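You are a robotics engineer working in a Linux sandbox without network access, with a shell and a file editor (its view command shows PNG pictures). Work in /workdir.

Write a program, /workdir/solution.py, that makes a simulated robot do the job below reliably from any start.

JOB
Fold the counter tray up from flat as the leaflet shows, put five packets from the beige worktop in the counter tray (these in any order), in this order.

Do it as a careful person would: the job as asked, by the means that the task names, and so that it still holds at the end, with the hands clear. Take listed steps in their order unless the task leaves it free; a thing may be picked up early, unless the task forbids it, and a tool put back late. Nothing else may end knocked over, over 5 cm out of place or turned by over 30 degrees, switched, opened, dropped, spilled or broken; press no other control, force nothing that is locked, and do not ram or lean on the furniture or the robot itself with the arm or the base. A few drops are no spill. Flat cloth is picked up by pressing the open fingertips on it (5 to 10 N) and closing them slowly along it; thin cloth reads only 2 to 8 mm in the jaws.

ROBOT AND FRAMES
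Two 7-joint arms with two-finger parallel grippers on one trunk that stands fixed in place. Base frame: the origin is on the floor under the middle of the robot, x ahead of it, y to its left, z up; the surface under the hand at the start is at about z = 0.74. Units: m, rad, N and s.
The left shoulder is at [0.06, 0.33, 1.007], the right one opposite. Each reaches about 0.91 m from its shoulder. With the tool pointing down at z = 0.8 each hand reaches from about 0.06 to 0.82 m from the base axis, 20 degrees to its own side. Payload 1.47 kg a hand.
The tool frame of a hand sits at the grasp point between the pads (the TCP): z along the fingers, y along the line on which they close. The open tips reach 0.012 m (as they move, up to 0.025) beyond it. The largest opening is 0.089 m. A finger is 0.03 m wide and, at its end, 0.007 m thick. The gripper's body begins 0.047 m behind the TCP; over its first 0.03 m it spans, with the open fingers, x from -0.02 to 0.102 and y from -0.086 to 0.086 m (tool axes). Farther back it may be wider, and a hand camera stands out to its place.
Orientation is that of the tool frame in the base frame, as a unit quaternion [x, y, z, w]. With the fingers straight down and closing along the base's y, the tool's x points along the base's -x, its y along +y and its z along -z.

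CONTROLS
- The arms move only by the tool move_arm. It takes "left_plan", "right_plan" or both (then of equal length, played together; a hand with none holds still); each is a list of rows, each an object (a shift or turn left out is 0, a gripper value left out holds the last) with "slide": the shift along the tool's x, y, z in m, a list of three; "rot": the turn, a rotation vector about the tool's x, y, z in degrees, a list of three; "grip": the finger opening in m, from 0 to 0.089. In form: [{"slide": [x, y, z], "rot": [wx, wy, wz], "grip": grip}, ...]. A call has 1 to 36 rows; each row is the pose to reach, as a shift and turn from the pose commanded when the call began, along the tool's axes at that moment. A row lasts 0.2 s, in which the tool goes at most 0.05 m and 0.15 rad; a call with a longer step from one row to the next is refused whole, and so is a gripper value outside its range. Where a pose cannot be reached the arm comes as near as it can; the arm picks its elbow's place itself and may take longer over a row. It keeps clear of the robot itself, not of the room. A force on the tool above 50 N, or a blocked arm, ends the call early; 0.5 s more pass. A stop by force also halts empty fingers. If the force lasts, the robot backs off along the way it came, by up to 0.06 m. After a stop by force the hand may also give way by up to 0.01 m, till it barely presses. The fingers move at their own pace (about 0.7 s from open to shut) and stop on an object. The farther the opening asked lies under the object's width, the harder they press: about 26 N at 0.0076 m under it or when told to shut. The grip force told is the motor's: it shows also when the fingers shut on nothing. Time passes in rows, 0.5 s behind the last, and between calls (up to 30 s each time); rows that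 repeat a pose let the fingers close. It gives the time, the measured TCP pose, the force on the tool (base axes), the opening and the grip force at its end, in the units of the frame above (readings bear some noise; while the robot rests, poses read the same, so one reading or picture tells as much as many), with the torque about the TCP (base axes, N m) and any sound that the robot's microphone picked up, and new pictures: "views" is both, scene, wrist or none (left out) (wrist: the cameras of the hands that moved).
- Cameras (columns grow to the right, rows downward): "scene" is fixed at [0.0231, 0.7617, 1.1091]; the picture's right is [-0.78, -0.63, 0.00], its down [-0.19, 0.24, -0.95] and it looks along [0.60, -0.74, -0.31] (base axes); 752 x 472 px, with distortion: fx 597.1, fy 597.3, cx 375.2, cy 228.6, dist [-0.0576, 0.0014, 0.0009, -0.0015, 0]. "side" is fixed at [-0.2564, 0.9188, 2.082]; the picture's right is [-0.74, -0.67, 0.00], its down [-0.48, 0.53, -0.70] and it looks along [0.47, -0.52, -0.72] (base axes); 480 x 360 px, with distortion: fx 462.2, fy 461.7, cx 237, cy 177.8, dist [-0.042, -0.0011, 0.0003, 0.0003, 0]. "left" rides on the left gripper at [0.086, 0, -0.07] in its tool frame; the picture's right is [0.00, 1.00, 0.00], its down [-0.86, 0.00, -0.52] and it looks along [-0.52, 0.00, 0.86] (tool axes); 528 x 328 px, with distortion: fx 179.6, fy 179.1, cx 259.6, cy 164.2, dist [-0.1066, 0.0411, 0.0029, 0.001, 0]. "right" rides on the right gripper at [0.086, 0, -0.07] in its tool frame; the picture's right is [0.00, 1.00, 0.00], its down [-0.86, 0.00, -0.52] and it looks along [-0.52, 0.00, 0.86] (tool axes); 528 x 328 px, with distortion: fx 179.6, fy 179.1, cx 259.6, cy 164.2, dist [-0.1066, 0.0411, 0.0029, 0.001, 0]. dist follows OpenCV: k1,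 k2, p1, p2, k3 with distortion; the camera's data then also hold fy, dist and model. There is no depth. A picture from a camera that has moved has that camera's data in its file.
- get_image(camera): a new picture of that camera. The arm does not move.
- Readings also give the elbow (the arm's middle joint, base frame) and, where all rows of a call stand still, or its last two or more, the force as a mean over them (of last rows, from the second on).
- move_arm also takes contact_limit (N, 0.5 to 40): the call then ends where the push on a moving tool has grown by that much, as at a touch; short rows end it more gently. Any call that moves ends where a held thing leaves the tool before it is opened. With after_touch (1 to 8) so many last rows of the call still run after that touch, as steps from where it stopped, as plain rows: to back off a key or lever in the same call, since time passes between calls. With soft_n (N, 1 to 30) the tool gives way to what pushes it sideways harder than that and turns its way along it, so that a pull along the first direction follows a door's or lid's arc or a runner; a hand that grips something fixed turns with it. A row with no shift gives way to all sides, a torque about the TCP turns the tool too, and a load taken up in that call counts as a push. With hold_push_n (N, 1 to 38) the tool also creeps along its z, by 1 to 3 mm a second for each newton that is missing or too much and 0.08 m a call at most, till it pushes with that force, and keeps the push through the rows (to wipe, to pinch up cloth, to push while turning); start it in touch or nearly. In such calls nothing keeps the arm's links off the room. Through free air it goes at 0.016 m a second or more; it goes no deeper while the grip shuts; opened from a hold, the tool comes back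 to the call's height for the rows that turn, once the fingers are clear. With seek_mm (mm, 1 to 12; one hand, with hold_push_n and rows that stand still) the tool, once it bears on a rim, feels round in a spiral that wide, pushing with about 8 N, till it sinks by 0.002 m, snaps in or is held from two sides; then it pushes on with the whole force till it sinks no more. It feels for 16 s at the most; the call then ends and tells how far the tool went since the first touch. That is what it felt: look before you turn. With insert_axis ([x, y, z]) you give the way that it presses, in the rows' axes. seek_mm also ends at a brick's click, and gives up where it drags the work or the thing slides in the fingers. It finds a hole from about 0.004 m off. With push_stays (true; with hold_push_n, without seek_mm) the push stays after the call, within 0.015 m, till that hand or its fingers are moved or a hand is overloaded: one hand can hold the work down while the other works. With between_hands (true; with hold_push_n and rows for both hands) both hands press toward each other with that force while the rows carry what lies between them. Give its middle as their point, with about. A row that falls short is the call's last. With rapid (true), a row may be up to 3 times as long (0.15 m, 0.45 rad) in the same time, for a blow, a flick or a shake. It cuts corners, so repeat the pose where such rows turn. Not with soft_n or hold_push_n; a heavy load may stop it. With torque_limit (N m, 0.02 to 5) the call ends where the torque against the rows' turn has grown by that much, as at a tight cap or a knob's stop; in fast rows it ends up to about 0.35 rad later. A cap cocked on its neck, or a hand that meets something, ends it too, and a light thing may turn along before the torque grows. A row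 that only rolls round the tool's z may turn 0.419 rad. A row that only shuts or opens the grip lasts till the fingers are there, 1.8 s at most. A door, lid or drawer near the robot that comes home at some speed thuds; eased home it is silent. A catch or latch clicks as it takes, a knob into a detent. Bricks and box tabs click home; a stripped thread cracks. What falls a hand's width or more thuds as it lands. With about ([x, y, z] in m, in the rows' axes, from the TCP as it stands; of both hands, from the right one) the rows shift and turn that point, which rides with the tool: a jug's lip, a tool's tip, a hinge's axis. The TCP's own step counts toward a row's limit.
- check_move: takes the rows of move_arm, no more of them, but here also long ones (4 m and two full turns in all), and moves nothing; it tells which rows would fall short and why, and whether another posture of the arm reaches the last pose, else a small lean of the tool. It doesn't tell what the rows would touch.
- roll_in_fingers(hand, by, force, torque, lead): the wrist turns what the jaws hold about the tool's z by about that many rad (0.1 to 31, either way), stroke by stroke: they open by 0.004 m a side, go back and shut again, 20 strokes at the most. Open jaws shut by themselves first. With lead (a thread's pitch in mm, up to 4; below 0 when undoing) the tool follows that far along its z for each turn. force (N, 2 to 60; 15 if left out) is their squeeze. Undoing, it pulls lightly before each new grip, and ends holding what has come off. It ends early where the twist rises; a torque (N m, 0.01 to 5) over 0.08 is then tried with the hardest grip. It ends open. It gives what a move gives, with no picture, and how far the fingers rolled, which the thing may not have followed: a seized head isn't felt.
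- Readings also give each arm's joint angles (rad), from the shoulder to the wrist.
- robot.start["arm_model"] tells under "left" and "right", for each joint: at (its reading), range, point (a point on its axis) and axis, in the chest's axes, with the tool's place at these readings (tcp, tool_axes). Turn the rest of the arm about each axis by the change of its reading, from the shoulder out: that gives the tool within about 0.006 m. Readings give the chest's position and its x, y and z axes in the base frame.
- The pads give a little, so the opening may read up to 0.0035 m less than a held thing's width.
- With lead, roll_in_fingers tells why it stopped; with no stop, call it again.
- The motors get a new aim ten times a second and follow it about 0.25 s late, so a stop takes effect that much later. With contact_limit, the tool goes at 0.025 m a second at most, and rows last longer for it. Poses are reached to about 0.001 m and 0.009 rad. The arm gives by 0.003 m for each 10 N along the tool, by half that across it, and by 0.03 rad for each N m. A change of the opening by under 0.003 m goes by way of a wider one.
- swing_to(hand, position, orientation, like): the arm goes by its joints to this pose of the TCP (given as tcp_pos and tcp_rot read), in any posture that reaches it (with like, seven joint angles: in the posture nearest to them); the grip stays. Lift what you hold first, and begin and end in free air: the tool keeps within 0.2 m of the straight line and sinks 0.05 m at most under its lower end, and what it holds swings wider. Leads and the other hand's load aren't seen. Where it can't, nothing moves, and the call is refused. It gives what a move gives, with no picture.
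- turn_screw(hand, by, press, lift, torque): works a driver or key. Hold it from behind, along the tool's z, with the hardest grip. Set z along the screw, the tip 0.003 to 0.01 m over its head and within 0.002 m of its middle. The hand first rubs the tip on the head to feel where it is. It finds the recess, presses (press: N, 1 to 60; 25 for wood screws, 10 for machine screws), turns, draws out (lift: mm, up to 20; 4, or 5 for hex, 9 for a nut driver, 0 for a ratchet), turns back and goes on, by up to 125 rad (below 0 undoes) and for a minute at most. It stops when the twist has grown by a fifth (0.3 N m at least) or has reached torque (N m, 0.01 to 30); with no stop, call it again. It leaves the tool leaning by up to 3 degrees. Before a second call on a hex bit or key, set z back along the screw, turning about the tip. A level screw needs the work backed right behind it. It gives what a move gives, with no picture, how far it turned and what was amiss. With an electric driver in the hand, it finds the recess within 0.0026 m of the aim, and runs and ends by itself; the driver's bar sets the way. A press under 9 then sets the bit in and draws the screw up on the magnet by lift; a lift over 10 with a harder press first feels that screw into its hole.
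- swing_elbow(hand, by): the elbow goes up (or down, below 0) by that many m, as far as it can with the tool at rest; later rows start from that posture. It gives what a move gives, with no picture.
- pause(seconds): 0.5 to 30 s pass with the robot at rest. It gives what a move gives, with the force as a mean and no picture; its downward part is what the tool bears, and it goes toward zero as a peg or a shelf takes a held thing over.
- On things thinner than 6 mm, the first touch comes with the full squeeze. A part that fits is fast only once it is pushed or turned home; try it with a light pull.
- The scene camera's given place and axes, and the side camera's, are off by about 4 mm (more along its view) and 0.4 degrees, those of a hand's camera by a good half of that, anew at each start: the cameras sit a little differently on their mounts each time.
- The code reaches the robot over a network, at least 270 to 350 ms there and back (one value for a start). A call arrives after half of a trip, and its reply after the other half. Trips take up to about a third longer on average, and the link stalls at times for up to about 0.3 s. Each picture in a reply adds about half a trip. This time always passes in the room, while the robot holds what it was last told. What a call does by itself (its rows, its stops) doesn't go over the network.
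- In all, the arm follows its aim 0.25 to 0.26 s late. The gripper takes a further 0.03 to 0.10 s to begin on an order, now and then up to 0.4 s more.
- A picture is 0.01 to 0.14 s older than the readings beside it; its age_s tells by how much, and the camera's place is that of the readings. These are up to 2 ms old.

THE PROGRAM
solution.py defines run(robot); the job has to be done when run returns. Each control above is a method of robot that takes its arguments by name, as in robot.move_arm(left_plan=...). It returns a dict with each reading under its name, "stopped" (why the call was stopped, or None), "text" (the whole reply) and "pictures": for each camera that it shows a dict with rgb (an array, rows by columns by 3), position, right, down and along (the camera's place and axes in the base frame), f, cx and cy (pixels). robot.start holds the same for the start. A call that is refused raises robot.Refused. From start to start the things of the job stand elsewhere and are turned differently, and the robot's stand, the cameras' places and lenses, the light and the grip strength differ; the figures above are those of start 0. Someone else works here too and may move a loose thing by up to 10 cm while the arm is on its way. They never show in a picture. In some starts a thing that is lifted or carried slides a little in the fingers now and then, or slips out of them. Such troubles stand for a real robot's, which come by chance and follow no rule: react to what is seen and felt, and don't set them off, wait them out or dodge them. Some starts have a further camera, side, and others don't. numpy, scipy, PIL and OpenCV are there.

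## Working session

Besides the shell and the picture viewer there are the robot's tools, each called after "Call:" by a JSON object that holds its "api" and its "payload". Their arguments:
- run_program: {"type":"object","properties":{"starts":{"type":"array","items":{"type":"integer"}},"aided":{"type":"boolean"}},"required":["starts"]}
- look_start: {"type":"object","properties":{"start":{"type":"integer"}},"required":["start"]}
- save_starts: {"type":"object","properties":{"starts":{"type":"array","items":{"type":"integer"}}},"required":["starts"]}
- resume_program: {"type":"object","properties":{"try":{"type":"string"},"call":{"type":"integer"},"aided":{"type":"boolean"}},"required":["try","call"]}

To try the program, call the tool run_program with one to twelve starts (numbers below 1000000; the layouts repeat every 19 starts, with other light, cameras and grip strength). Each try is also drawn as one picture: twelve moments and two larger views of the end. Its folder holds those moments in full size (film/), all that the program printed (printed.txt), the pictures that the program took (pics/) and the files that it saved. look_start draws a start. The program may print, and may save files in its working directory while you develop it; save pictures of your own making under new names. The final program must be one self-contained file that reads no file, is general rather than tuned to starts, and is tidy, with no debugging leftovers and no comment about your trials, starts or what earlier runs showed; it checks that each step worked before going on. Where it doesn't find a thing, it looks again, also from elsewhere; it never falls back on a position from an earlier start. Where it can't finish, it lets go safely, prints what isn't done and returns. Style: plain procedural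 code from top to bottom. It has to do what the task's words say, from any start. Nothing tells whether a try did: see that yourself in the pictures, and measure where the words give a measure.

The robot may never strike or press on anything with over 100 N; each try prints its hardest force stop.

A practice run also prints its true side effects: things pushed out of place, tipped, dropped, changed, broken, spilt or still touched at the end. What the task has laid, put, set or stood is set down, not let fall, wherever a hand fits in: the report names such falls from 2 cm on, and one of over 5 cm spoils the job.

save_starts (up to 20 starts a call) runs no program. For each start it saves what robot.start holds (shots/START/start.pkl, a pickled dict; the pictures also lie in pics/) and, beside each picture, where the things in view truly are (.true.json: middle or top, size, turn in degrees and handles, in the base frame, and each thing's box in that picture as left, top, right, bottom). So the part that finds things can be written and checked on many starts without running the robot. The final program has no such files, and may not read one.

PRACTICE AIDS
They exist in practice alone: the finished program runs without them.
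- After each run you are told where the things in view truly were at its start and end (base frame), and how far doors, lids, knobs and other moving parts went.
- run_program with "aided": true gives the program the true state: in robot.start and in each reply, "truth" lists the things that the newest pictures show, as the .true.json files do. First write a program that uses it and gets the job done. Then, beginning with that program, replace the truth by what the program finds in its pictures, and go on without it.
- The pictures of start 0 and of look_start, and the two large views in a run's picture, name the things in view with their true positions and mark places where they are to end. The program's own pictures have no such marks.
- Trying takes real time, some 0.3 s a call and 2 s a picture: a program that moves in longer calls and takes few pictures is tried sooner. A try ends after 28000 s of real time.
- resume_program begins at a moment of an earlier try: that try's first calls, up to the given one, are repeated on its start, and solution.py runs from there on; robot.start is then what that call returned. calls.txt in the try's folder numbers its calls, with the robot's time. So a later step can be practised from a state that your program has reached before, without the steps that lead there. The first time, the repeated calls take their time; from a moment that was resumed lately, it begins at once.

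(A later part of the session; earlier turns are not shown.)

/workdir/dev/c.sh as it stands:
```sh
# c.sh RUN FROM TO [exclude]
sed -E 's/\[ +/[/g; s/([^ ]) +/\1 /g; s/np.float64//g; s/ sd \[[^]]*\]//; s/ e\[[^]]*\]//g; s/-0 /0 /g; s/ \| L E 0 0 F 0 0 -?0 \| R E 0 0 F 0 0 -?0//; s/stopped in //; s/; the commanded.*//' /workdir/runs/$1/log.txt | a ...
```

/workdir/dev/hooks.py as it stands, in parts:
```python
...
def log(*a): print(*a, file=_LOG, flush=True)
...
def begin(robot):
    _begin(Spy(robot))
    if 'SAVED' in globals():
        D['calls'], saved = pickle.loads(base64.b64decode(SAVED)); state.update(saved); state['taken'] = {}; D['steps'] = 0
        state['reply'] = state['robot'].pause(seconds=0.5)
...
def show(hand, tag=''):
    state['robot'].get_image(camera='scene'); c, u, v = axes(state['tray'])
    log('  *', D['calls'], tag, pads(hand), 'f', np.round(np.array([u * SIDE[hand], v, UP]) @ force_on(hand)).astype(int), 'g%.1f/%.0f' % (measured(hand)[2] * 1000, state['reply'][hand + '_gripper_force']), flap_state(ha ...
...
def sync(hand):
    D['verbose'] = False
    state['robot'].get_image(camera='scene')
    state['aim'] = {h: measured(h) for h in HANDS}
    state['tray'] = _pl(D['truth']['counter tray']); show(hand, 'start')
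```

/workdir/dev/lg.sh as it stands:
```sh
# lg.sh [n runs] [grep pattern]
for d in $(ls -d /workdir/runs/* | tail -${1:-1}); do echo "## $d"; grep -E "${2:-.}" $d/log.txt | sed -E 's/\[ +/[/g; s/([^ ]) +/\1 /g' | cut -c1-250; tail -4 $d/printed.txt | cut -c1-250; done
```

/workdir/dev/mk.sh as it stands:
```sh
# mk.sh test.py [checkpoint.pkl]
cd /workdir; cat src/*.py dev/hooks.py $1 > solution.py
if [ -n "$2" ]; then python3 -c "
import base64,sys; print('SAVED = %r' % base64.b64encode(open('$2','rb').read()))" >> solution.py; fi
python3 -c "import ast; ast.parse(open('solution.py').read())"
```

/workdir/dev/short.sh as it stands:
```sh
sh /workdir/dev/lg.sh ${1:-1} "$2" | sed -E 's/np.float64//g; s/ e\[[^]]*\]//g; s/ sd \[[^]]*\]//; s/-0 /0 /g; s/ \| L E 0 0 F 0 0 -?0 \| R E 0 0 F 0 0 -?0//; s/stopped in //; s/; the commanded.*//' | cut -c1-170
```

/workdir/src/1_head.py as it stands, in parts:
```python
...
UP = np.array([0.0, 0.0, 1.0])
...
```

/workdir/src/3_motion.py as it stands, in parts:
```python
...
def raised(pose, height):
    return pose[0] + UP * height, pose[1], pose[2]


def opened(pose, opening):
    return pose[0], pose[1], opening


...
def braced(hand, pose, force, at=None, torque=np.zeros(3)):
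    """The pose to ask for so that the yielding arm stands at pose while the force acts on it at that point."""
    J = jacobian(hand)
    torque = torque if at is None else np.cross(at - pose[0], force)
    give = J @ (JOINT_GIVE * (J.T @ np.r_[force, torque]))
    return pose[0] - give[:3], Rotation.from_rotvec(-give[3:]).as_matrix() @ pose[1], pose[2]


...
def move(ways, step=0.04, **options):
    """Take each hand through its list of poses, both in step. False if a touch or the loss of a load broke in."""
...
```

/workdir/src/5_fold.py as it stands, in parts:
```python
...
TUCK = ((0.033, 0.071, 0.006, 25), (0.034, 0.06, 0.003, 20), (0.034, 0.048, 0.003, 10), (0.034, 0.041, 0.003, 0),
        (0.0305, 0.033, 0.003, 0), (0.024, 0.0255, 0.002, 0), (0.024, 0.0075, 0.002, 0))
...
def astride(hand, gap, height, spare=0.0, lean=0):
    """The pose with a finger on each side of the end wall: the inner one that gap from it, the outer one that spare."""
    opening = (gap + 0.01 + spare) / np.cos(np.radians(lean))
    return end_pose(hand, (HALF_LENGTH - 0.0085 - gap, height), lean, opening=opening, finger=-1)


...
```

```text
truly, at the start (base frame, m): counter tray middle [0.517, 0.157, 0.741], turned 77.0 degrees; packet middle [0.472, -0.281, 0.76], turned -61.0 degrees; counter tray inside top [0.513, 0.158, 0.743], turned 77.0 degrees; packet middle [0.525, 0.501, 0.76], turned -109.0 degrees; packet middle [0.646, -0.246, 0.76], turned -52.0 degrees; packet middle [0.398, 0.465, 0.76], turned -90.0 degrees; packet middle [0.679, 0.47, 0.76], turned -63.0 degrees; counter tray right back ear middle [0.458, 0.359, 0.741], turned to 0.0 degrees (shut 90.0, open 0.0); counter tray right inner wall middle [0.569, 0.39, 0.741], turned to 0.0 degrees (shut 90.0,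 open 0.0); counter tray right wall top middle [0.563, 0.362, 0.741], turned to 0.0 degrees (shut 90.0, open 0.0); counter tray right outer wall middle [0.556, 0.332, 0.741], turned to 0.0 degrees (shut 90.0, open 0.0); counter tray left inner wall middle [0.464, -0.077, 0.741], turned to 0.0 degrees (shut 90.0, open 0.0); counter tray left wall top middle [0.471, -0.048, 0.741], turned to 0.0 degrees (shut 90.0, open 0.0); counter tray left outer wall middle [0.477, -0.019, 0.741], turned to 0.0 degrees (shut 90.0, open 0.0); counter tray left front ear middle [0.576, -0.045, 0.741], turned to 0.0 degrees (shut 90.0, open 0.0); counter tray left back ear middle [0.377, -0.001, 0.741], turned to 0.0 degrees (shut 90.0, open 0.0)
truly, at the end (base frame, m): counter tray middle [0.479, 0.131, 0.741], turned 70.0 degrees; packet middle [0.504, 0.127, 0.763], turned 172.0 degrees; counter tray inside top [0.475, 0.133, 0.743], turned 70.0 degrees; packet middle [0.469, 0.186, 0.763], turned 160.0 degrees; packet middle [0.538, 0.211, 0.763], turned 160.0 degrees; packet middle [0.433, 0.095, 0.763], turned -20.0 degrees; packet middle [0.469, 0.032, 0.763], turned -20.0 degrees; counter tray right wall top middle [0.531, 0.272, 0.794], turned to 93.9 degrees (shut 90.0, open 0.0); counter tray left wall top middle [0.426, -0.01, 0.794], turned to 94.0 degrees (shut 90.0, open 0.0); counter tray right outer wall middle [0.532, 0.275, 0.768], turned to 89.5 degrees (shut 90.0, open 0.0); counter tray left outer wall middle [0.425, -0.013, 0.768], turned to 89.5 degrees (shut 90.0, open 0.0); counter tray right inner wall middle [0.53, 0.268, 0.768], turned to 85.3 degrees (shut 90.0, open 0.0); counter tray left inner wall middle [0.428, -0.006, 0.768], turned to 85.2 degrees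 (shut 90.0, open 0.0); counter tray right back ear middle [0.49, 0.287, 0.769], turned to 89.6 degrees (shut 90.0, open 0.0); counter tray right front ear middle [0.572, 0.257, 0.769], turned to 89.6 degrees (shut 90.0, open 0.0); counter tray left back ear middle [0.385, 0.006, 0.769], turned to 89.6 degrees (shut 90.0, open 0.0)
truly, parts that move: counter tray right back ear turns from 90 (shut) to 0 (open) degrees: 0 at the start, -23.3 to 150.8 on the way, 89.6 at the end; counter tray right inner wall turns from 90 (shut) to 0 (open) degrees: 0 at the start, 0 to 109.5 on the way, 85.3 at the end; counter tray right wall top turns from 90 (shut) to 0 (open) degrees: 0 at the start, 0 to 97.9 on the way, 93.9 at the end; counter tray right outer wall turns from 90 (shut) to 0 (open) degrees: 0 at the start, -0.1 to 92.4 on the way, 89.5 at the end; counter tray left inner wall turns from 90 (shut) to 0 (open) degrees: 0 at the start, 0 to 111.2 on the way, 85.2 at the end; counter tray left wall top turns from 90 (shut) to 0 (open) degrees: 0 at the start, 0 to 97.8 on the way, 94 at the end; counter tray left outer wall turns from 90 (shut) to 0 (open) degrees: 0 at the start, 0 to 90.6 on the way, 89.5 at the end; counter tray left front ear turns from 90 (shut) to 0 (open) degrees: 0 at the start, -21 to 158.6 on the way, 89.6 at the end
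The tray is folded and locked, and five packets lie in it.

start 67: the program ran to its end; ended at 754 s after 370 calls; force stops 0; side effects: none; picture: runs/110_start67/film.png
truly, at the start (base frame, m): counter tray middle [0.509, -0.016, 0.741], turned 104.0 degrees; packet middle [0.417, 0.362, 0.76], turned -96.0 degrees; counter tray inside top [0.505, -0.016, 0.743], turned 104.0 degrees; packet middle [0.512, 0.327, 0.76], turned -85.0 degrees; packet middle [0.624, -0.371, 0.76], turned -84.0 degrees; packet middle [0.706, 0.231, 0.76], turned -80.0 degrees; packet middle [0.433, -0.336, 0.76], turned -100.0 degrees; counter tray left front ear middle [0.651, -0.171, 0.741], turned to 0.0 degrees (shut 90.0, open 0.0); counter tray left outer wall middle [0.551, -0.191, 0.741], turned to 0.0 degrees (shut 90.0, open 0.0); counter tray left wall top middle [0.558, -0.22, 0.741], turned to 0.0 degrees (shut 90.0, open 0.0); counter tray left inner wall middle [0.565, -0.248, 0.741], turned to 0.0 degrees (shut 90.0, open 0.0); counter tray right front ear middle [0.565, 0.187, 0.741], turned to 0.0 degrees (shut 90.0, open 0.0); leaflet middle [0.841, -0.073, 0.873], turned -78.0 degrees; counter tray left back ear middle [0.453, -0.219, 0.741], turned to 0.0 degrees (shut 90.0, open 0.0); counter tray right inner wall middle [0.453, 0.217, 0.741], turned to 0.0 degrees (shut 90.0, open 0.0); counter tray right wall top middle [0.46, 0.188, 0.741], turned to 0.0 degrees (shut 90.0, open 0.0)
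truly, at the end (base frame, m): counter tray middle [0.497, -0.01, 0.741], turned 107.0 degrees; packet middle [0.523, -0.001, 0.763], turned -163.0 degrees; counter tray inside top [0.493, -0.011, 0.743], turned 107.0 degrees; packet middle [0.483, -0.064, 0.763], turned 17.0 degrees; packet middle [0.454, 0.028, 0.763], turned -163.0 degrees; packet middle [0.55, -0.093, 0.763], turned 17.0 degrees; packet middle [0.495, 0.092, 0.763], turned -163.0 degrees; counter tray right wall top middle [0.453, 0.134, 0.794], turned to 90.7 degrees (shut 90.0, open 0.0); counter tray left wall top middle [0.541, -0.154, 0.794], turned to 93.6 degrees (shut 90.0, open 0.0); counter tray right outer wall middle [0.452, 0.137, 0.768], turned to 89.4 degrees (shut 90.0, open 0.0); counter tray left outer wall middle [0.542, -0.157, 0.768], turned to 89.5 degrees (shut 90.0, open 0.0); counter tray right inner wall middle [0.454, 0.13, 0.768], turned to 88.5 degrees (shut 90.0, open 0.0); counter tray left inner wall middle [0.54, -0.15, 0.768], turned to 85.6 degrees (shut 90.0, open 0.0); counter tray right front ear middle [0.495, 0.146, 0.769], turned to 89.6 degrees (shut 90.0, open 0.0); counter tray right back ear middle [0.411, 0.121, 0.769], turned to 89.6 degrees (shut 90.0, open 0.0); counter tray left front ear middle [0.583, -0.141, 0.769], turned to 89.6 degrees (shut 90.0, open 0.0)
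truly, parts that move: counter tray left front ear turns from 90 (shut) to 0 (open) degrees: 0 at the start, -27.8 to 157.5 on the way, 89.6 at the end; counter tray left outer wall turns from 90 (shut) to 0 (open) degrees: 0 at the start, 0 to 90.6 on the way, 89.5 at the end; counter tray left wall top turns from 90 (shut) to 0 (open) degrees: 0 at the start, 0 to 97.8 on the way, 93.6 at the end; counter tray left inner wall turns from 90 (shut) to 0 (open) degrees: 0 at the start, 0 to 110.5 on the way, 85.6 at the end; counter tray right front ear turns from 90 (shut) to 0 (open) degrees: 0 at the start, -27.8 to 151.3 on the way, 89.6 at the end; counter tray left back ear turns from 90 (shut) to 0 (open) degrees: 0 at the start, -18.1 to 151.2 on the way, 89.6 at the end; counter tray right inner wall turns from 90 (shut) to 0 (open) degrees: 0 at the start, 0 to 108.8 on the way, 88.5 at the end; counter tray right wall top turns from 90 (shut) to 0 (open) degrees: 0 at the start, 0 to 97.8 on the way, 90.7 at the end
The tray is folded and locked, and five packets lie in it.
```

```bash
cd /workdir; sh dev/short.sh 10 'STOP.*(limit)|FAIL|REACH|NOFIT'
```

```text
## /workdir/runs/110_start47
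FAILED 253 the end wall did not close between the fingers [('fold_end', 1006), ('lock_end', 962)] W 81 83 | L E 88 87 F 52 37 72 | R E 90 86 F 0 0 0
The tray is folded and locked, and five packets lie in it.
## /workdir/runs/110_start57
FAILED 29 a packet slipped out of the fingers [('make_room', 1194), ('g', 1400), ('park', 1138), ('set_down', 1107)] W 0 0
FAILED 402 a packet slipped out of the fingers [('fill_tray', 1271), ('stow', 1256), ('set_down', 1107)] W 86 86 | L E 90 90 F 89 91 88 | R E 90 90 F 90 94 86
The tray is folded and locked, and five packets lie in it.
## /workdir/runs/110_start58
      REACH left hand out of reach, approached as far as the arm can: row 7 (row 7: the arm would meet the other arm; short by 0.017 m and 0.0 rad)
The tray is folded and locked, and five packets lie in it.
## /workdir/runs/110_start59
FAILED 248 the tabs did not click [('fold_end', 1015)] W 83 86 | L E 90 90 F 90 60 120 | R E 89 88 F 1 1 0 tilt 1
FAILED 304 the tabs did not click [('fold_end', 1015)] W 86 86 | L E 90 90 F 90 60 120 | R E 88 88 F 1 1 1
  NOFIT 354 share 0.84 W 86 ? | L E 88 86 F 45 33 74 | R E 88 88 F 0 0 -0
FAILED 395 the tabs did not click [('fold_end', 1015)] W 86 86 | L E 90 90 F 90 60 120 | R E 88 87 F 0 1 -0
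FAILED 471 the tabs did not click [('fold_end', 1015)] W 88 86 | L E 90 90 F 90 60 120 | R E 88 87 F 0 0 0
FAILED 545 the tabs did not click [('fold_end', 1015)] W 88 86 | L E 90 90 F 90 60 120 | R E 87 87 F 1 0 0 tilt 1
FAILED 620 the tabs did not click [('fold_end', 1015)] W 88 86 | L E 90 90 F 90 60 120 | R E 87 87 F 1 1 0
Stopped: the tabs did not click. Not done: roll the left end over and lock it; roll the right end over and lock it; put five packets in the tray.
## /workdir/runs/110_start60
FAILED 349 the fingers closed on no packet [('fill_tray', 1271), ('stow', 1252), ('pick', 1096)] W 86 86 | L E 90 90 F 90 93 86 | R E 90 90 F 90 94 85
The tray is folded and locked, and five packets lie in it.
## /workdir/runs/110_start62
      REACH left hand out of reach, approached as far as the arm can: row 7 (row 7: the arm would meet the other arm; short by 0.022 m and 0.017 rad)
      REACH right hand out of reach, approached as far as the arm can: row 4 (row 4: the arm would meet the other arm; short by 0.007 m and 0.105 rad)
      REACH left hand out of reach, approached as far as the arm can: row 1 (row 1: the arm would meet the other arm; short by 0.015 m and 0.017 rad)
      REACH left hand out of reach, approached as far as the arm can: row 1 (row 1: the arm would meet the other arm; short by 0.03 m and 0.0 rad)
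FAILED 72 a pose was out of reach [('fold_walls', 880), ('pry', 844), ('move', 1391), ('move', 531)] W 0 0
      REACH left hand out of reach, approached as far as the arm can: row 2 (row 2: the arm would meet the other arm; short by 0.007 m and 0.0 rad)
      REACH left hand out of reach, approached as far as the arm can: row 1 (row 1: the arm would meet the other arm; short by 0.017 m and 0.0 rad)
      REACH left hand out of reach, approached as far as the arm can: row 7 (row 7: the arm would meet the other arm; short by 0.01 m and 0.0 rad)
      REACH right hand out of reach, approached as far as the arm can: row 4 (row 4: the arm would meet the other arm; short by 0.006 m and 0.105 rad)
      REACH left hand out of reach, approached as far as the arm can: row 1 (row 1: the arm would meet the other arm; short by 0.014 m and 0.017 rad)
      REACH left hand out of reach, approached as far as the arm can: row 1 (row 1: the arm would meet the other arm; short by 0.025 m and 0.0 rad)
FAILED 124 a pose was out of reach [('fold_walls', 880), ('pry', 844), ('move', 1391), ('move', 531)] W 0 0
      STOP 126 row 2 (right hand): the force on the tool passed its limit at 50 N (the readings are from after the stop); the commande
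      REACH left hand out of reach, approached as far as the arm can: row 5 (row 5: the arm would meet the other arm; short by 0.01 m and 0.0 rad)
      REACH left hand out of reach, approached as far as the arm can: row 1 (row 1: the arm would meet the other arm; short by 0.01 m and 0.0 rad)
      REACH left hand out of reach, approached as far as the arm can: row 4 (row 4: the arm would meet the other arm; short by 0.004 m and 0.0 rad)
      REACH left hand out of reach, approached as far as the arm can: row 1 (row 1: the arm would meet the other arm; short by 0.012 m and 0.0 rad)
      REACH left hand out of reach, approached as far as the arm can: row 1 (row 1: the arm would meet the other arm; short by 0.025 m and 0.0 rad)
FAILED 182 a pose was out of reach [('fold_walls', 880), ('pry', 844), ('move', 1391), ('move', 531)] W 0 0
      STOP 184 row 2 (right hand): the force on the tool passed its limit at 50 N (the readings are from after the stop); the commande
      REACH left hand out of reach, approached as far as the arm can: row 4 (row 4: the arm would meet the other arm; short by 0.004 m and 0.0 rad)
      REACH left hand out of reach, approached as far as the arm can: row 1 (row 1: the arm would meet the other arm; short by 0.012 m and 0.0 rad)
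      REACH left hand out of reach, approached as far as the arm can: row 1 (row 1: the arm would meet the other arm; short by 0.026 m and 0.0 rad)
FAILED 240 a pose was out of reach [('fold_walls', 880), ('pry', 844), ('move', 1391), ('move', 531)] W 0 0
      STOP 242 row 2 (right hand): the force on the tool passed its limit at 50 N (the readings are from after the stop); the commande
      REACH left hand out of reach, approached as far as the arm can: row 4 (row 4: the arm would meet the other arm; short by 0.016 m and 0.0 rad)
      REACH right hand out of reach, approached as far as the arm can: row 4 (row 4: the arm would meet the other arm; short by 0.006 m and 0.105 rad)
      REACH left hand out of reach, approached as far as the arm can: row 1 (row 1: the arm would meet the other arm; short by 0.012 m and 0.017 rad)
      REACH left hand out of reach, approached as far as the arm can: row 1 (row 1: the arm would meet the other arm; short by 0.025 m and 0.0 rad)
FAILED 298 a pose was out of reach [('fold_walls', 880), ('pry', 844), ('move', 1391), ('move', 531)] W 0 0
      STOP 300 row 2 (right hand): the force on the tool passed its limit at 52 N (the readings are from after the stop); the commande
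      REACH left hand out of reach, approached as far as the arm can: row 3 (row 3: the arm would meet the other arm; short by 0.009 m and 0.0 rad)
      REACH left hand out of reach, approached as far as the arm can: row 1 (row 1: the arm would meet the other arm; short by 0.015 m and 0.0 rad)
      REACH right hand out of reach, approached as far as the arm can: row 4 (row 4: the arm would meet the other arm; short by 0.007 m and 0.105 rad)
      REACH left hand out of reach, approached as far as the arm can: row 1 (row 1: the arm would meet the other arm; short by 0.012 m and 0.0 rad)
      REACH left hand out of reach, approached as far as the arm can: row 1 (row 1: the arm would meet the other arm; short by 0.025 m and 0.0 rad)
FAILED 357 a pose was out of reach [('fold_walls', 880), ('pry', 844), ('move', 1391), ('move', 531)] W 1 0
      STOP 359 row 2 (right hand): the force on the tool passed its limit at 50 N (the readings are from after the stop); the commande
      REACH left hand out of reach, approached as far as the arm can: row 3 (row 3: the arm would meet the other arm; short by 0.005 m and 0.0 rad)
      REACH left hand out of reach, approached as far as the arm can: row 1 (row 1: the arm would meet the other arm; short by 0.018 m and 0.0 rad)
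Stopped: a pose was out of reach. Not done: fold the long walls up; bring the ends within reach; fold the left ears in; fold the right ears in; roll the left end over and
## /workdir/runs/110_start63
FAILED 20 the fingers closed on no packet [('make_room', 1194), ('g', 1400), ('park', 1137), ('pick', 1096)] W ? 0
The tray is folded and locked, and five packets lie in it.
## /workdir/runs/110_start65
FAILED 329 the fingers closed on no packet [('fill_tray', 1271), ('stow', 1252), ('pick', 1096)] W 86 86 | L E 90 90 F 90 94 86 | R E 90 90 F 90 93 86
  NOFIT 362 share 0.00 W 86 86 | L E 90 90 F 90 94 86 | R E 90 ? F 90 93 86
FAILED 362 the tray was not where it had been seen [('fill_tray', 1271), ('stow', 1255), ('g', 1400), ('confirm_tray', 696)] W 86 86 | L E 90 90 F 90 94 86 | R E 90 ? F 9
The tray is folded and locked, and five packets lie in it.
## /workdir/runs/110_start66
The tray is folded and locked, and five packets lie in it.
## /workdir/runs/110_start67
FAILED 312 a packet slipped out of the fingers [('fill_tray', 1271), ('stow', 1256), ('set_down', 1107)] W 86 86 | L E 90 90 F 89 91 88 | R E 90 90 F 90 94 86
The tray is folded and locked, and five packets lie in it.
```

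```bash
cd /workdir; sh dev/c.sh 110_start59 205 310 'hold_tray|felt|let_go' | cut -c1-210; echo; sh dev/c.sh 110_start47 235 300 'hold_tray|felt|let_go' | cut -c1-200
```

```text
   205 play:1 l f[11 1 9] g62.9/8 | r f[-11 1 11] g58.9/8 
   206 play:1 l f[0 0 0] g64.5/0 | r f[-3 -1 10] g57.5/3 
   207 pry:15 l f[1 -1 -1] g80.1/0 | r f[1 0 -1] g79.8/0 
  located 210 [512 11 12] err [0. -0.3 0.3] share 1.00 wall-1=81 wall1=83 || W 83 82 | L E 91 86 F 0 0 16 | R E 90 90 F 0 0 0
  confirmed err [0.2 -0.5 0.2] share 1.00
   213 lower:2 r f[0 0 1] g0.1/23 
  confirmed err [0.6 -0.6 0.2] share 0.99
   219 lower:2 l f[1 0 0] g55.7/0 | r e f[1 2 13] g0.1/22 
   220 roll_end:10 l f[-1 0 0] g55.7/0 | r e f[1 2 12] g0.1/22 
   221 roll_end:12 l f[4 0 2] g57.1/2 | r e f[0 1 13] g0.1/22 
   223 roll_end:15 l f[4 0 3] g56.7/2 | r e f[-1 0 13] g0.1/22 
   224 roll_end:18 l f[-1 1 4] g0.0/21 | r e f[-1 0 13] g0.1/22 
   225 roll_end:19 l f[0 0 2] g58.3/1 | r e f[-1 1 13] g0.1/22 
   226 lock_end:6 l f[-2 -1 2] g36.5/1 | r e f[-1 1 12] g0.1/22 
   227 lock_end:7 r f[0 1 0] g0.1/23 
   228 lock_end:9 l f[0 0 0] g9.1/27 
   229 draw:1 l f[-1 2 9] g9.1/14 
   230 lock_end:16 l f[0 0 0] g18.6/2 
   231 draw:1 l f[-2 1 3] g9.2/15 
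   232 lock_end:18 l f[0 0 0] g30.3/1 
   233 lock_end:9 l f[0 1 -1] g9.2/28 
   234 draw:1 l f[0 0 9] g9.2/15 
   235 lock_end:16 l f[0 -1 -1] g18.2/2 
   236 draw:1 l f[0 0 1] g9.3/18 
   237 lock_end:18 l f[1 1 0] g30.9/1 
   238 lock_end:9 l f[0 1 0] g9.1/28 
   239 draw:1 l f[0 1 10] g9.5/14 
   240 lock_end:16 l f[-1 1 0] g18.7/1 
   241 draw:1 l f[-1 -1 4] g9.4/18 
   242 lock_end:18 l f[0 -1 0] g30.6/1 
   243 lock_end:21 l f[1 0 0] g33.7/10 
   245 press_end:5 l f[0 -1 -1] g9.5/22 
   246 press_end:7 l f[0 -1 -1] g9.2/20 
   247 press_end:8 l f[6 -4 26] g9.2/20 
   248 press_end:9 l f[0 0 0] g9.2/20 
FAILED 248 the tabs did not click [('fold_end', 1015)] W 83 86 | L E 90 90 F 90 60 120 | R E 89 88 F 1 1 0 tilt 1
   now W 83 86 | L E 90 90 F 90 60 120 | R E 89 88 F 1 1 0 tilt 1
  located 255 [523 5 13] err [0. -0.3 -0.2] share 1.00 ear-1-1=86 ear-11=86 ear1-1=86 ear11=86 inner-1=0 inner1=55 outer-1=3 outer1=51 top-1=0 top1=50 wall-1=86 wall1=85 || W 86 86 | L E 88 86 F 52 33
  stock 0 [474 -376 29] [711 293 32] [428 385 -2] [705 -293 -2] [571 353 8]
  working place [523 5 13] left
  located 270 [524 5 13] err [0.6 -0.4 -0.2] share 1.00 wall-1=85 wall1=85 || W 86 86 | L E 88 86 F 52 33 74 | R E 89 88 F 1 1 1
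  confirmed err [0.5 -0.1 -0.3] share 1.00
   273 lower:2 r f[-1 0 0] g0.0/21 
  confirmed err [0. -0.1 -0.4] share 1.00
   280 lower:2 l f[0 0 0] g88.8/0 | r e f[0 3 14] g0.0/22 
   281 gather_end:5 l f[1 1 0] g58.4/1 | r e f[-1 2 13] g0.0/22 
   282 lock_end:6 l f[-1 0 1] g36.1/1 | r e f[1 3 13] g0.0/22 
   283 lock_end:7 r f[-1 0 0] g0.0/21 
   284 lock_end:9 l f[0 0 0] g9.3/27 
   285 draw:1 l f[-1 1 10] g9.4/15 
   286 lock_end:16 l f[0 0 0] g18.5/1 
   287 draw:1 l f[-1 0 4] g8.9/17 
   288 lock_end:18 l f[1 0 1] g30.0/1 
   289 lock_end:9 l f[0 0 0] g9.0/25 
   290 draw:1 l f[0 2 8] g9.0/15 
   291 lock_end:16 l f[0 -1 -1] g17.5/2 
   292 draw:1 l f[1 0 4] g9.1/17 
   293 lock_end:18 l f[1 0 -1] g30.9/1 
   294 lock_end:9 l f[0 1 0] g9.2/20 
   295 draw:1 l f[-1 1 8] g9.2/20 
   296 lock_end:16 l f[0 0 -1] g18.4/2 
   297 draw:1 l f[1 -1 5] g9.4/18 
   298 lock_end:18 l f[1 0 0] g31.0/1 
   299 lock_end:21 l f[0 0 0] g30.1/2 
   301 press_end:5 l f[0 1 0] g9.0/28 
   302 press_end:7 l f[-1 0 -2] g9.0/28 
   303 press_end:8 l f[8 -4 25] g9.0/28 
   304 press_end:9 l f[1 0 -1] g9.0/28 
FAILED 304 the tabs did not click [('fold_end', 1015)] W 86 86 | L E 90 90 F 90 60 120 | R E 88 88 F 1 1 1
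   now W 86 86 | L E 90 90 F 90 60 120 | R E 88 88 F 1 1 1

  confirmed err [1.2 1.2 0.2] share 0.99
   238 lower:2 l f[0 0 0] g56.3/0 | r e f[2 1 12] g0.1/22 
   239 roll_end:10 l f[0 0 1] g56.3/0 | r e f[1 1 11] g0.1/22 
   240 roll_end:12 l f[4 -1 0] g57.2/2 | r e f[0 1 13] g0.1/22 
   242 roll_end:15 l f[4 0 2] g57.2/2 | r e f[-2 1 13] g0.1/22 
   243 roll_end:18 l f[-1 0 5] g0.2/23 | r e f[-2 0 14] g0.1/22 
   244 roll_end:19 l f[0 0 3] g58.1/1 | r e f[-2 0 12] g0.1/21 
   245 lock_end:6 l f[-2 0 2] g36.8/1 | r e f[-1 0 13] g0.1/22 
   246 lock_end:7 r f[0 0 0] g0.1/22 
   247 lock_end:9 l f[0 1 3] g41.1/24 
   253 fold_end:17 l f[-1 0 0] g88.8/0 
FAILED 253 the end wall did not close between the fingers [('fold_end', 1006), ('lock_end', 962)] W 81 83 | L E 88 87 F 52 37 72 | R E 90 86 F 0 0 0
   now W 81 83 | L E 88 87 F 52 37 72 | R E 90 86 F 0 0 0
  located 259 [446 133 -19] err [1. -0.6 0.3] share 0.96 ear-1-1=86 ear-11=86 ear1-1=86 ear11=86 inner-1=1 inner1=56 outer-1=1 outer1=50 top-1=1 top1=53 wall-1=84 wall1=87 || W 81 83 | L E 88 87 F 52 
  stock 0 [471 -280 28] [522 500 -17] [643 -247 37] [399 464 -1] [682 471 27]
  working place [446 133 -19] left
  located 274 [446 133 -19] err [1. -1.1 0.3] share 1.00 wall-1=84 wall1=87 || W 81 83 | L E 88 87 F 52 37 72 | R E 90 86 F 0 0 -0
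  confirmed err [1.5 -0.4 0.4] share 1.00
   277 lower:2 r f[0 0 0] g0.0/23 
  confirmed err [1.9 -0.8 0.4] share 1.00
   283 lower:2 l f[0 0 0] g88.4/0 | r e f[3 2 12] g0.0/22 
   284 gather_end:5 l f[1 -1 1] g58.3/0 | r e f[1 0 14] g0.0/22 
   285 lock_end:6 l f[-1 0 0] g36.3/1 | r e f[-1 1 14] g0.0/22 
   286 lock_end:7 r f[1 0 0] g0.0/23 
   287 lock_end:9 l f[-1 1 0] g9.2/28 
   288 draw:1 l f[0 -3 10] g9.2/18 
   289 lock_end:16 l f[0 0 -1] g17.1/2 
   290 draw:1 l f[0 0 3] g9.4/18 
   291 lock_end:18 l f[0 0 0] g30.3/0 
   292 lock_end:9 l f[-1 -1 0] g9.5/28 
   293 draw:1 l f[0 1 9] g9.5/17 
   294 lock_end:16 l f[-1 0 0] g17.7/0 
   295 draw:1 l f[-1 -5 25] g9.2/18 
   296 lock_end:18 l f[-1 0 0] g29.5/0 
   297 lock_end:9 l f[0 1 0] g9.4/26 
   298 draw:1 l f[-1 3 7] g9.4/17 
   299 lock_end:16 l f[0 1 0] g17.3/0 
   300 draw:1 l f[0 -6 24] g9.0/20 
```

```bash
cd /workdir && head -3 runs/110_start62/log.txt | cut -c1-200; sh dev/c.sh 110_start62 10 130 'hold_tray|set_down|pick' | cut -c1-200
```

```text
survey [540 -93   4] err [-0.4 -0.1  0.5] mounts [ 0.5  0.7  3.3 -0.3  2.  -1.3] [-0.5  1.2  2.3  1.9 -3.5  2.3] packets [2 0 0] [1 2 1] [-3 -2  1] [ 2 -2 -1] [ 3 -1  0]
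== g W ? ? | L E 0 0 F 0 0 0 | R E 0 0 F 0 0 0 call 12 t=17
  working place [540 -90  -6] right
   16 lower:2 r f[0 0 -1] g61.5/0 
      STOP 19 row 16 (right hand): the force on the tool changed by as much as was asked
  parked [498 -475 11]
   26 lower:2 l f[0 0 -1] g62.8/0 
      STOP 29 row 16 (left hand): the force on the tool changed by as much as was asked
  parked [532 291 3]
  located 35 [540 -94 4] err [-0. -0.6 0.4] share 1.00 wall-1=0 wall1=0 || W ? ?
  confirmed err [0.5 -1.2 0.5] share 0.99
   39 lower:2 l f[0 1 0] g55.8/0 | r f[-1 0 0] g55.8/0 
  felt {'r': (0.4), 'l': (-0.8)}
   44 slide_tray:6 l f[8 1 1] g57.7/4 | r f[-7 0 2] g57.3/4 
   45 slide_tray:8 l f[7 0 2] g57.7/4 | r f[-7 0 -1] g57.3/4 
   46 slide_tray:8 l f[7 0 1] g57.7/4 | r f[-7 0 2] g56.7/4 
   47 slide_tray:8 l f[8 -1 2] g57.7/5 | r f[-8 0 2] g57.1/3 
   48 slide_tray:9 l f[0 -1 -1] g56.1/0 | r f[0 -1 0] g55.2/0 
  located 51 [539 -89 -6] err [-0.1 -0.3 0.4] share 0.99 wall-1=0 wall1=0 || W ? ?
  working place [539 -89 -6] right
  located 54 [539 -89 -6] err [-0. -0.1 0.4] share 1.00 wall-1=0 wall1=0 || W ? ?
== make_room W ? ? call 54 t=92
      REACH left hand out of reach, approached as far as the arm can: row 7 (row 7: the arm would meet the other arm; short by 0.022 m and 0.017 rad)
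  confirmed err [0.3 0.7 0.3] share 1.00
   59 lower:2 l f[1 0 0] g56.1/0 | r f[1 0 0] g55.2/0 
  felt {'r': (-1.1), 'l': (-2.0)}
   65 pry:7 l f[0 -4 7] g57.7/4 | r f[0 4 6] g56.3/3 
   66 play:1 l f[-2 -16 6] g59.9/9 | r f[-2 19 9] g59.6/13 
   67 play:1 l f[-1 -15 8] g59.9/9 | r f[-1 21 8] g59.6/12 
      REACH right hand out of reach, approached as far as the arm can: row 4 (row 4: the arm would meet the other arm; short by 0.007 m and 0.105 rad)
   69 play:1 l f[1 -28 7] g61.9/16 | r f[-1 30 9] g65.3/17 
   70 play:1 l f[0 -3 9] g57.6/4 | r f[0 -3 16] g67.8/12 
      REACH left hand out of reach, approached as far as the arm can: row 1 (row 1: the arm would meet the other arm; short by 0.015 m and 0.017 rad)
      REACH left hand out of reach, approached as far as the arm can: row 1 (row 1: the arm would meet the other arm; short by 0.03 m and 0.0 rad)
   72 pry:15 l f[0 0 0] g67.9/0 | r f[0 2 11] g71.0/4 
FAILED 72 a pose was out of reach [('fold_walls', 880), ('pry', 844), ('move', 1391), ('move', 531)] W 0 0
   now W 0 0
      STOP 74 row 1 (right hand): the held thing left the tool
   75 let_go:6 r f[-1 1 3] g68.9/0 
      REACH left hand out of reach, approached as far as the arm can: row 2 (row 2: the arm would meet the other arm; short by 0.007 m and 0.0 rad)
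      REACH left hand out of reach, approached as far as the arm can: row 1 (row 1: the arm would meet the other arm; short by 0.017 m and 0.0 rad)
   77 let_go:14 l f[0 0 0] g67.9/0 
   78 let_go:14 r f[0 -1 -1] g68.1/0 
  located 81 [553 -86 -5] err [-0.2 -0.3 -0.2] share 0.99 ear-1-1=0 ear-11=-6 ear1-1=1 ear11=1 wall-1=0 wall1=-1 || W 0 0
  stock 0 [395 -398 -24] [500 -474 12] [535 288 1] [682 204 -7] [368 251 3]
  working place [553 -86 -5] right
   97 lower:2 l f[1 0 0] g62.1/0 
      STOP 100 row 16 (left hand): the force on the tool changed by as much as was asked
  parked [682 234 -7]
  located 106 [553 -86 -5] err [-0.1 -0.4 -0.3] share 1.00 wall-1=0 wall1=-1 || W 0 0
      REACH left hand out of reach, approached as far as the arm can: row 7 (row 7: the arm would meet the other arm; short by 0.01 m and 0.0 rad)
  confirmed err [0.1 -0.4 -0.3] share 1.00
   111 lower:2 l f[0 0 0] g55.9/0 | r f[0 0 1] g56.0/0 
  felt {'r': (-0.9), 'l': (-2.5)}
   117 pry:7 l f[0 -4 7] g57.2/4 | r f[0 3 6] g57.1/3 
   118 play:1 l f[-1 -14 5] g59.5/9 | r f[-2 20 10] g58.5/11 
   119 play:1 l f[-1 -14 8] g59.5/9 | r f[-2 19 9] g58.5/10 
      REACH right hand out of reach, approached as far as the arm can: row 4 (row 4: the arm would meet the other arm; short by 0.006 m and 0.105 rad)
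   121 play:1 l f[-1 -27 5] g62.0/14 | r f[-1 31 8] g65.5/17 
   122 play:1 l f[1 -3 10] g57.0/2 | r f[-2 -6 19] g67.4/13 
      REACH left hand out of reach, approached as far as the arm can: row 1 (row 1: the arm would meet the other arm; short by 0.014 m and 0.017 rad)
      REACH left hand out of reach, approached as far as the arm can: row 1 (row 1: the arm would meet the other arm; short by 0.025 m and 0.0 rad)
   124 pry:15 l f[-1 0 0] g68.6/0 | r f[-1 -1 12] g70.0/5 
FAILED 124 a pose was out of reach [('fold_walls', 880), ('pry', 844), ('move', 1391), ('move', 531)] W 0 0
   now W 0 0
      STOP 126 row 2 (right hand): the force on the tool passed its limit at 50 N (the readings are from after the stop); the commande
   126 let_go:6 r f[-1 -2 6] g73.0/1 
      REACH left hand out of reach, approached as far as the arm can: row 5 (row 5: the arm would meet the other arm; short by 0.01 m and 0.0 rad)
      REACH left hand out of reach, approached as far as the arm can: row 1 (row 1: the arm would meet the other arm; short by 0.01 m and 0.0 rad)
   128 let_go:14 l f[0 0 0] g68.6/0 | r e f[-1 -2 6] g73.5/2 
   129 let_go:14 r f[1 -1 0] g67.4/0 
```

View /workdir/runs/110_start62/film.png

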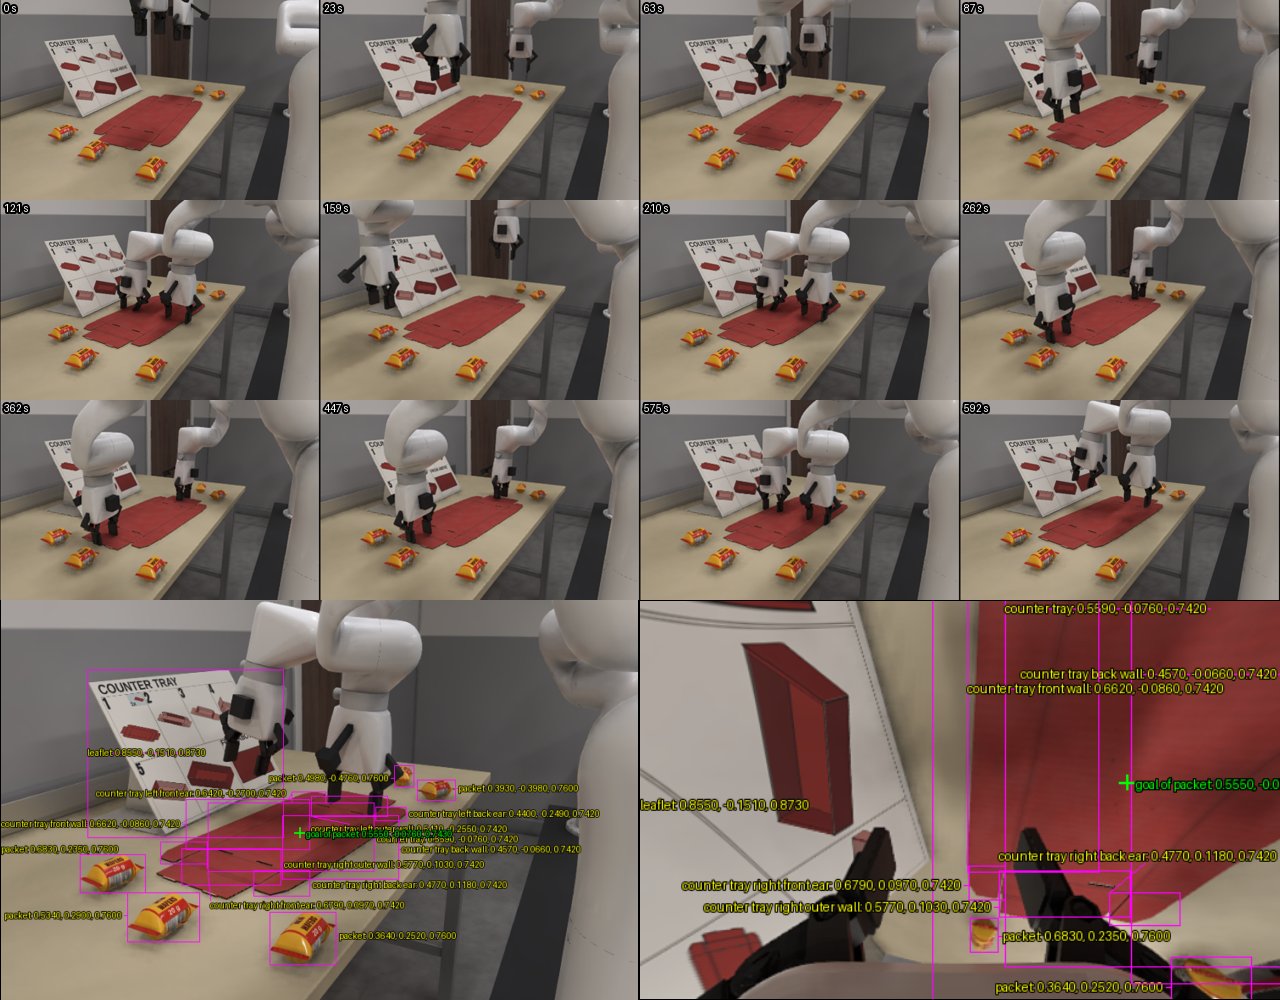

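```bash
cd /workdir && ls runs/110_start59/cp_*; cat > dev/clear.py <<'EOF'
import re, glob, sys, numpy as np
rows=[]
for f in sorted(glob.glob('runs/*/log.txt')):
    if int(f.split('/')[1][:3]) < int(sys.argv[1]): continue
    back=None; place=None; cur=None; phase=False
    for l in open(f):
        m=re.search(r'working place \[.*\] (\w+)', l)
        if m: back=m.group(1)
        m=re.search(r'located \d+ \[([^]]*)\]', l)
        if m:
            if cur: rows.append(cur)
            place=np.array(m.group(1).split(),float); cur=None; reach=[]
        if 'REACH' in l and 'other arm' in l and place is not None: reach.append(float(re.search(r'short by ([\d.]+)', l).group(1)))
        if phase and back and ('play:1' in l or 'sweep:7' in l) and cur is None: cur=[f.split('/')[1], back, place, 'pry' if 'play' in l else 'bend', reach]
        if l.startswith('== make_room') and ' E 0 0 ' in l: phase=True
        if l.startswith('== fold_walls'): phase=False
    if cur: rows.append(cur)
out=[]
for name, back, p, kind, reach in rows:
    s=1 if back=='left' else -1; x,y,a=p[0]/1000,p[1]/1000,np.radians(p[2]); v=np.array([np.cos(a),np.sin(a)])
    far=np.array([x,y])+v*0.13; near=np.array([x,y])-v*0.13; sh=np.array([0.06,0.33*s]); d=(far-sh)/np.linalg.norm(far-sh)
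    dist=abs(d[0]*(near-sh)[1]-d[1]*(near-sh)[0]); out.append((dist,name,back,p,kind,reach))
for o in sorted(out,key=lambda o:o[0])[:45]: print('%.3f'%o[0],*o[1:])
print(len(out)); print([('%.3f'%o[0],o[1],o[4],o[5]) for o in sorted(out,key=lambda o:o[0])[45:] if o[5]])
EOF
python3 dev/clear.py 97
cat > dev/t.py <<'EOF'
def run(robot):
    begin(robot)
    hand = 'left'; sync(hand)
    low = astride(hand, 0, 0.0055)
    move({hand: [astride(hand, *TUCK[-1])] + [astride(hand, gap, 0.0055) for gap in (0.018, 0.012, 0.006, 0)] + [opened(low, 0)] * 2}, 0.004)
    show(hand, 'pinched')
    move({hand: [opened(low, 0.004)] * 2}); show(hand, 'eased')
    for n in (10, 15, 20, 25, 30, 35, 40):
        move({hand: [braced(hand, opened(raised(low, -0.002), 0.004), UP * n)] * 3}, 0.002); show(hand, 'push %d' % n)
EOF
sh dev/mk.sh dev/t.py $(ls runs/110_start59/cp_*.pkl | sort -t_ -k3 -n | tail -1)
```

```text
runs/110_start59/cp_12.pkl
runs/110_start59/cp_148.pkl
runs/110_start59/cp_151.pkl
runs/110_start59/cp_173.pkl
runs/110_start59/cp_193.pkl
runs/110_start59/cp_47.pkl
0.112 110_start62 right [553. -86.  -5.] pry [0.01, 0.006, 0.014, 0.025, 0.01, 0.01]
0.116 110_start62 right [539. -89.  -6.] pry [0.022, 0.007, 0.015, 0.03, 0.007, 0.017]
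0.116 110_start63 left [536. 137.  11.] pry []
0.117 110_start63 left [539. 135.  11.] bend []
0.117 110_start63 left [535. 136.  11.] pry []
0.119 110_start62 right [540. -80.  -6.] pry [0.004, 0.012, 0.025]
0.119 110_start62 right [540. -80.  -6.] pry [0.006, 0.012, 0.025, 0.009, 0.015]
0.119 110_start62 right [541. -79.  -6.] pry [0.007, 0.012, 0.025, 0.005, 0.018]
0.119 110_start62 right [540. -79.  -6.] pry [0.004, 0.012, 0.026, 0.016]
0.120 110_start63 left [536. 136.  12.] pry []
0.124 110_start63 left [533. 135.  13.] pry []
0.125 110_start63 left [526. 135.  13.] bend []
0.136 097_start51 left [530.  40.   7.] pry []
0.136 108_start51 left [529.  40.   7.] pry []
0.136 108_start51 left [529.  40.   7.] pry []
0.139 108_start51 left [530.  41.   8.] pry []
0.139 108_start51 left [532.  40.   8.] bend []
0.140 097_start51 left [527.  38.   8.] pry []
0.141 097_start51 left [527.  37.   8.] bend []
0.143 108_start51 left [526.  40.   9.] pry []
0.144 097_start51 left [526.  38.   9.] pry []
0.145 108_start51 left [517.  39.   9.] bend []
0.148 097_start51 left [504.  33.   9.] pry []
0.150 108_start56 left [577. 110.  20.] pry []
0.151 108_start56 left [575. 110.  20.] pry []
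0.151 097_start56 left [576. 109.  20.] pry []
0.152 110_start59 left [528.   9.   9.] bend []
0.152 108_start56 left [582. 113.  21.] bend []
0.152 108_start56 left [580. 113.  21.] pry []
0.153 110_start59 left [522.   8.   9.] pry []
0.153 097_start51 left [496.  31.  10.] bend []
0.153 110_start59 left [520.   8.   9.] pry []
0.155 097_start56 left [575. 107.  21.] pry []
0.155 110_start59 left [527.  10.  10.] pry []
0.156 108_start56 left [579. 112.  22.] pry []
0.157 097_start56 left [578. 110.  22.] pry []
0.157 110_start58 right [575. -99. -21.] pry [0.017]
0.157 097_start56 left [579. 108.  22.] bend []
0.158 108_start56 left [571. 108.  22.] bend []
0.158 110_start59 left [524.  10.  11.] pry []
0.160 110_start58 right [ 576. -100.  -22.] pry []
0.160 110_start59 left [515.   9.  11.] bend []
0.160 110_start58 right [577. -99. -22.] bend []
0.160 110_start58 right [574. -99. -22.] pry []
0.164 110_start58 right [558. -91. -22.] pry []
124
[]
```

Call:
{"api": "resume_program", "payload": {"try": "110_start59", "call": 227, "aided": true}}

```text
start 59: the program ran to its end; ended at 492 s after 21 calls; force stops 0; side effects: counter tray is still touched; counter tray right side is still touched; counter tray right inner is still touched; picture: runs/111_start59/film.png
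truly, at the start (base frame, m): counter tray middle [0.56, -0.008, 0.741], turned 95.0 degrees; packet middle [0.716, 0.296, 0.76], turned -57.0 degrees; counter tray inside top [0.556, -0.009, 0.743], turned 95.0 degrees; packet middle [0.473, -0.378, 0.76], turned -61.0 degrees; packet middle [0.702, -0.295, 0.76], turned -93.0 degrees; packet middle [0.569, 0.354, 0.76], turned -82.0 degrees; packet middle [0.458, 0.342, 0.76], turned -96.0 degrees; counter tray right inner wall middle [0.541, 0.23, 0.741], turned to 0.0 degrees (shut 90.0, open 0.0); counter tray right wall top middle [0.543, 0.201, 0.741], turned to 0.0 degrees (shut 90.0, open 0.0); counter tray left back ear middle [0.474, -0.2, 0.741], turned to 0.0 degrees (shut 90.0, open 0.0); counter tray right outer wall middle [0.546, 0.171, 0.741], turned to 0.0 degrees (shut 90.0, open 0.0); counter tray right front ear middle [0.647, 0.184, 0.741], turned to 0.0 degrees (shut 90.0, open 0.0); counter tray right back ear middle [0.444, 0.167, 0.741], turned to 0.0 degrees (shut 90.0, open 0.0); counter tray left outer wall middle [0.575, -0.188, 0.741], turned to 0.0 degrees (shut 90.0, open 0.0); counter tray left wall top middle [0.578, -0.217, 0.741], turned to 0.0 degrees (shut 90.0, open 0.0); counter tray left inner wall middle [0.58, -0.247, 0.741], turned to 0.0 degrees (shut 90.0, open 0.0)
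truly, at the end (base frame, m): counter tray middle [0.508, 0.013, 0.741], turned 102.0 degrees; packet middle [0.431, 0.387, 0.76], turned -95.0 degrees; counter tray inside top [0.504, 0.013, 0.743], turned 102.0 degrees; packet middle [0.473, -0.378, 0.76], turned -61.0 degrees; packet middle [0.702, -0.295, 0.76], turned -93.0 degrees; packet middle [0.569, 0.354, 0.76], turned -82.0 degrees; packet middle [0.716, 0.296, 0.76], turned -57.0 degrees; counter tray right outer wall middle [0.477, 0.163, 0.768], turned to 90.4 degrees (shut 90.0, open 0.0); counter tray right inner wall middle [0.478, 0.157, 0.772], turned to 118.6 degrees (shut 90.0, open 0.0); counter tray right wall top middle [0.477, 0.16, 0.796], turned to 61.0 degrees (shut 90.0, open 0.0); counter tray right front ear middle [0.521, 0.169, 0.77], turned to 90.0 degrees (shut 90.0, open 0.0); counter tray right back ear middle [0.433, 0.151, 0.77], turned to 90.0 degrees (shut 90.0, open 0.0); counter tray left front ear middle [0.583, -0.124, 0.77], turned to 89.8 degrees (shut 90.0, open 0.0); counter tray left back ear middle [0.495, -0.143, 0.77], turned to 89.3 degrees (shut 90.0, open 0.0); counter tray left outer wall middle [0.545, -0.163, 0.742], turned to 0.2 degrees (shut 90.0, open 0.0); counter tray left wall top middle [0.551, -0.192, 0.742], turned to -0.0 degrees (shut 90.0, open 0.0)
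truly, parts that move: counter tray right inner wall turns from 90 (shut) to 0 (open) degrees: 0 at the start, 0 to 119.3 on the way, 118.6 at the end; counter tray right wall top turns from 90 (shut) to 0 (open) degrees: 0 at the start, 0 to 62.4 on the way, 61 at the end; counter tray left back ear turns from 90 (shut) to 0 (open) degrees: 0 at the start, -18.6 to 152.5 on the way, 89.3 at the end; counter tray right outer wall turns from 90 (shut) to 0 (open) degrees: 0 at the start, -0.1 to 92.3 on the way, 90.4 at the end; counter tray right front ear turns from 90 (shut) to 0 (open) degrees: 0 at the start, -27.8 to 155.6 on the way, 90 at the end; counter tray right back ear turns from 90 (shut) to 0 (open) degrees: 0 at the start, -18.6 to 148.2 on the way, 90 at the end; counter tray left outer wall turns from 90 (shut) to 0 (open) degrees: 0 at the start, 0 to 0.2 on the way, 0.2 at the end; counter tray left wall top turns from 90 (shut) to 0 (open) degrees: 0 at the start, 0 to 0.1 on the way, -0 at the end
```

```bash
cd /workdir; sh dev/lg.sh 1 . | cut -c1-200
```

```text
## /workdir/runs/111_start59
  * 196 start in(119,8) out(156,8) lean 0 f [1 -1 1] g36.8/1 F 88 60 87 edge(121,18) E 89 89 tilt 0 z -0.5 tray [0. 0. 0.]
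  * 198 pinched in(146,4) out(155,5) lean -0 f [-1 0 0] g9.3/20 F 90 60 119 edge(147,9) E 90 90 tilt 0 z 0.5 tray [0. 2. 0.]
  * 200 eased in(146,4) out(155,5) lean -0 f [-1 0 1] g9.3/20 F 90 60 119 edge(147,9) E 90 90 tilt 0 z 0.5 tray [0. 2. 0.]
  * 202 push 10 in(145,3) out(155,3) lean -0 f [-2 0 6] g9.3/20 F 90 60 119 edge(147,9) E 90 90 tilt 0 z -0.5 tray [1. 1. 0.]
  * 204 push 15 in(146,3) out(155,3) lean -0 f [-1 1 4] g9.3/20 F 90 60 119 edge(147,9) E 90 90 tilt 0 z -0.5 tray [1. 1. 0.]
  * 206 push 20 in(145,3) out(154,3) lean -0 f [-2 1 6] g9.3/20 F 90 60 119 edge(147,9) E 90 90 tilt 0 z 0.5 tray [2. 0. 0.]
  * 208 push 25 in(145,3) out(155,3) lean -0 f [-3 2 10] g9.3/20 F 90 61 119 edge(147,8) E 90 90 tilt 0 z -0.5 tray [2. 0. 0.]
  * 210 push 30 in(146,3) out(155,3) lean -1 f [-2 1 13] g9.3/21 F 90 61 119 edge(146,8) E 90 90 tilt 0 z -0.5 tray [3. -1. 0.]
  * 212 push 35 in(146,3) out(155,3) lean -1 f [-2 0 14] g9.3/20 F 90 61 119 edge(146,8) E 90 90 tilt 0 z -0.5 tray [3. -1. 0.]
  * 214 push 40 in(146,3) out(155,3) lean -1 f [-3 1 18] g9.3/20 F 90 61 119 edge(146,8) E 90 90 tilt 0 z -0.5 tray [3. -1. 0.]
```

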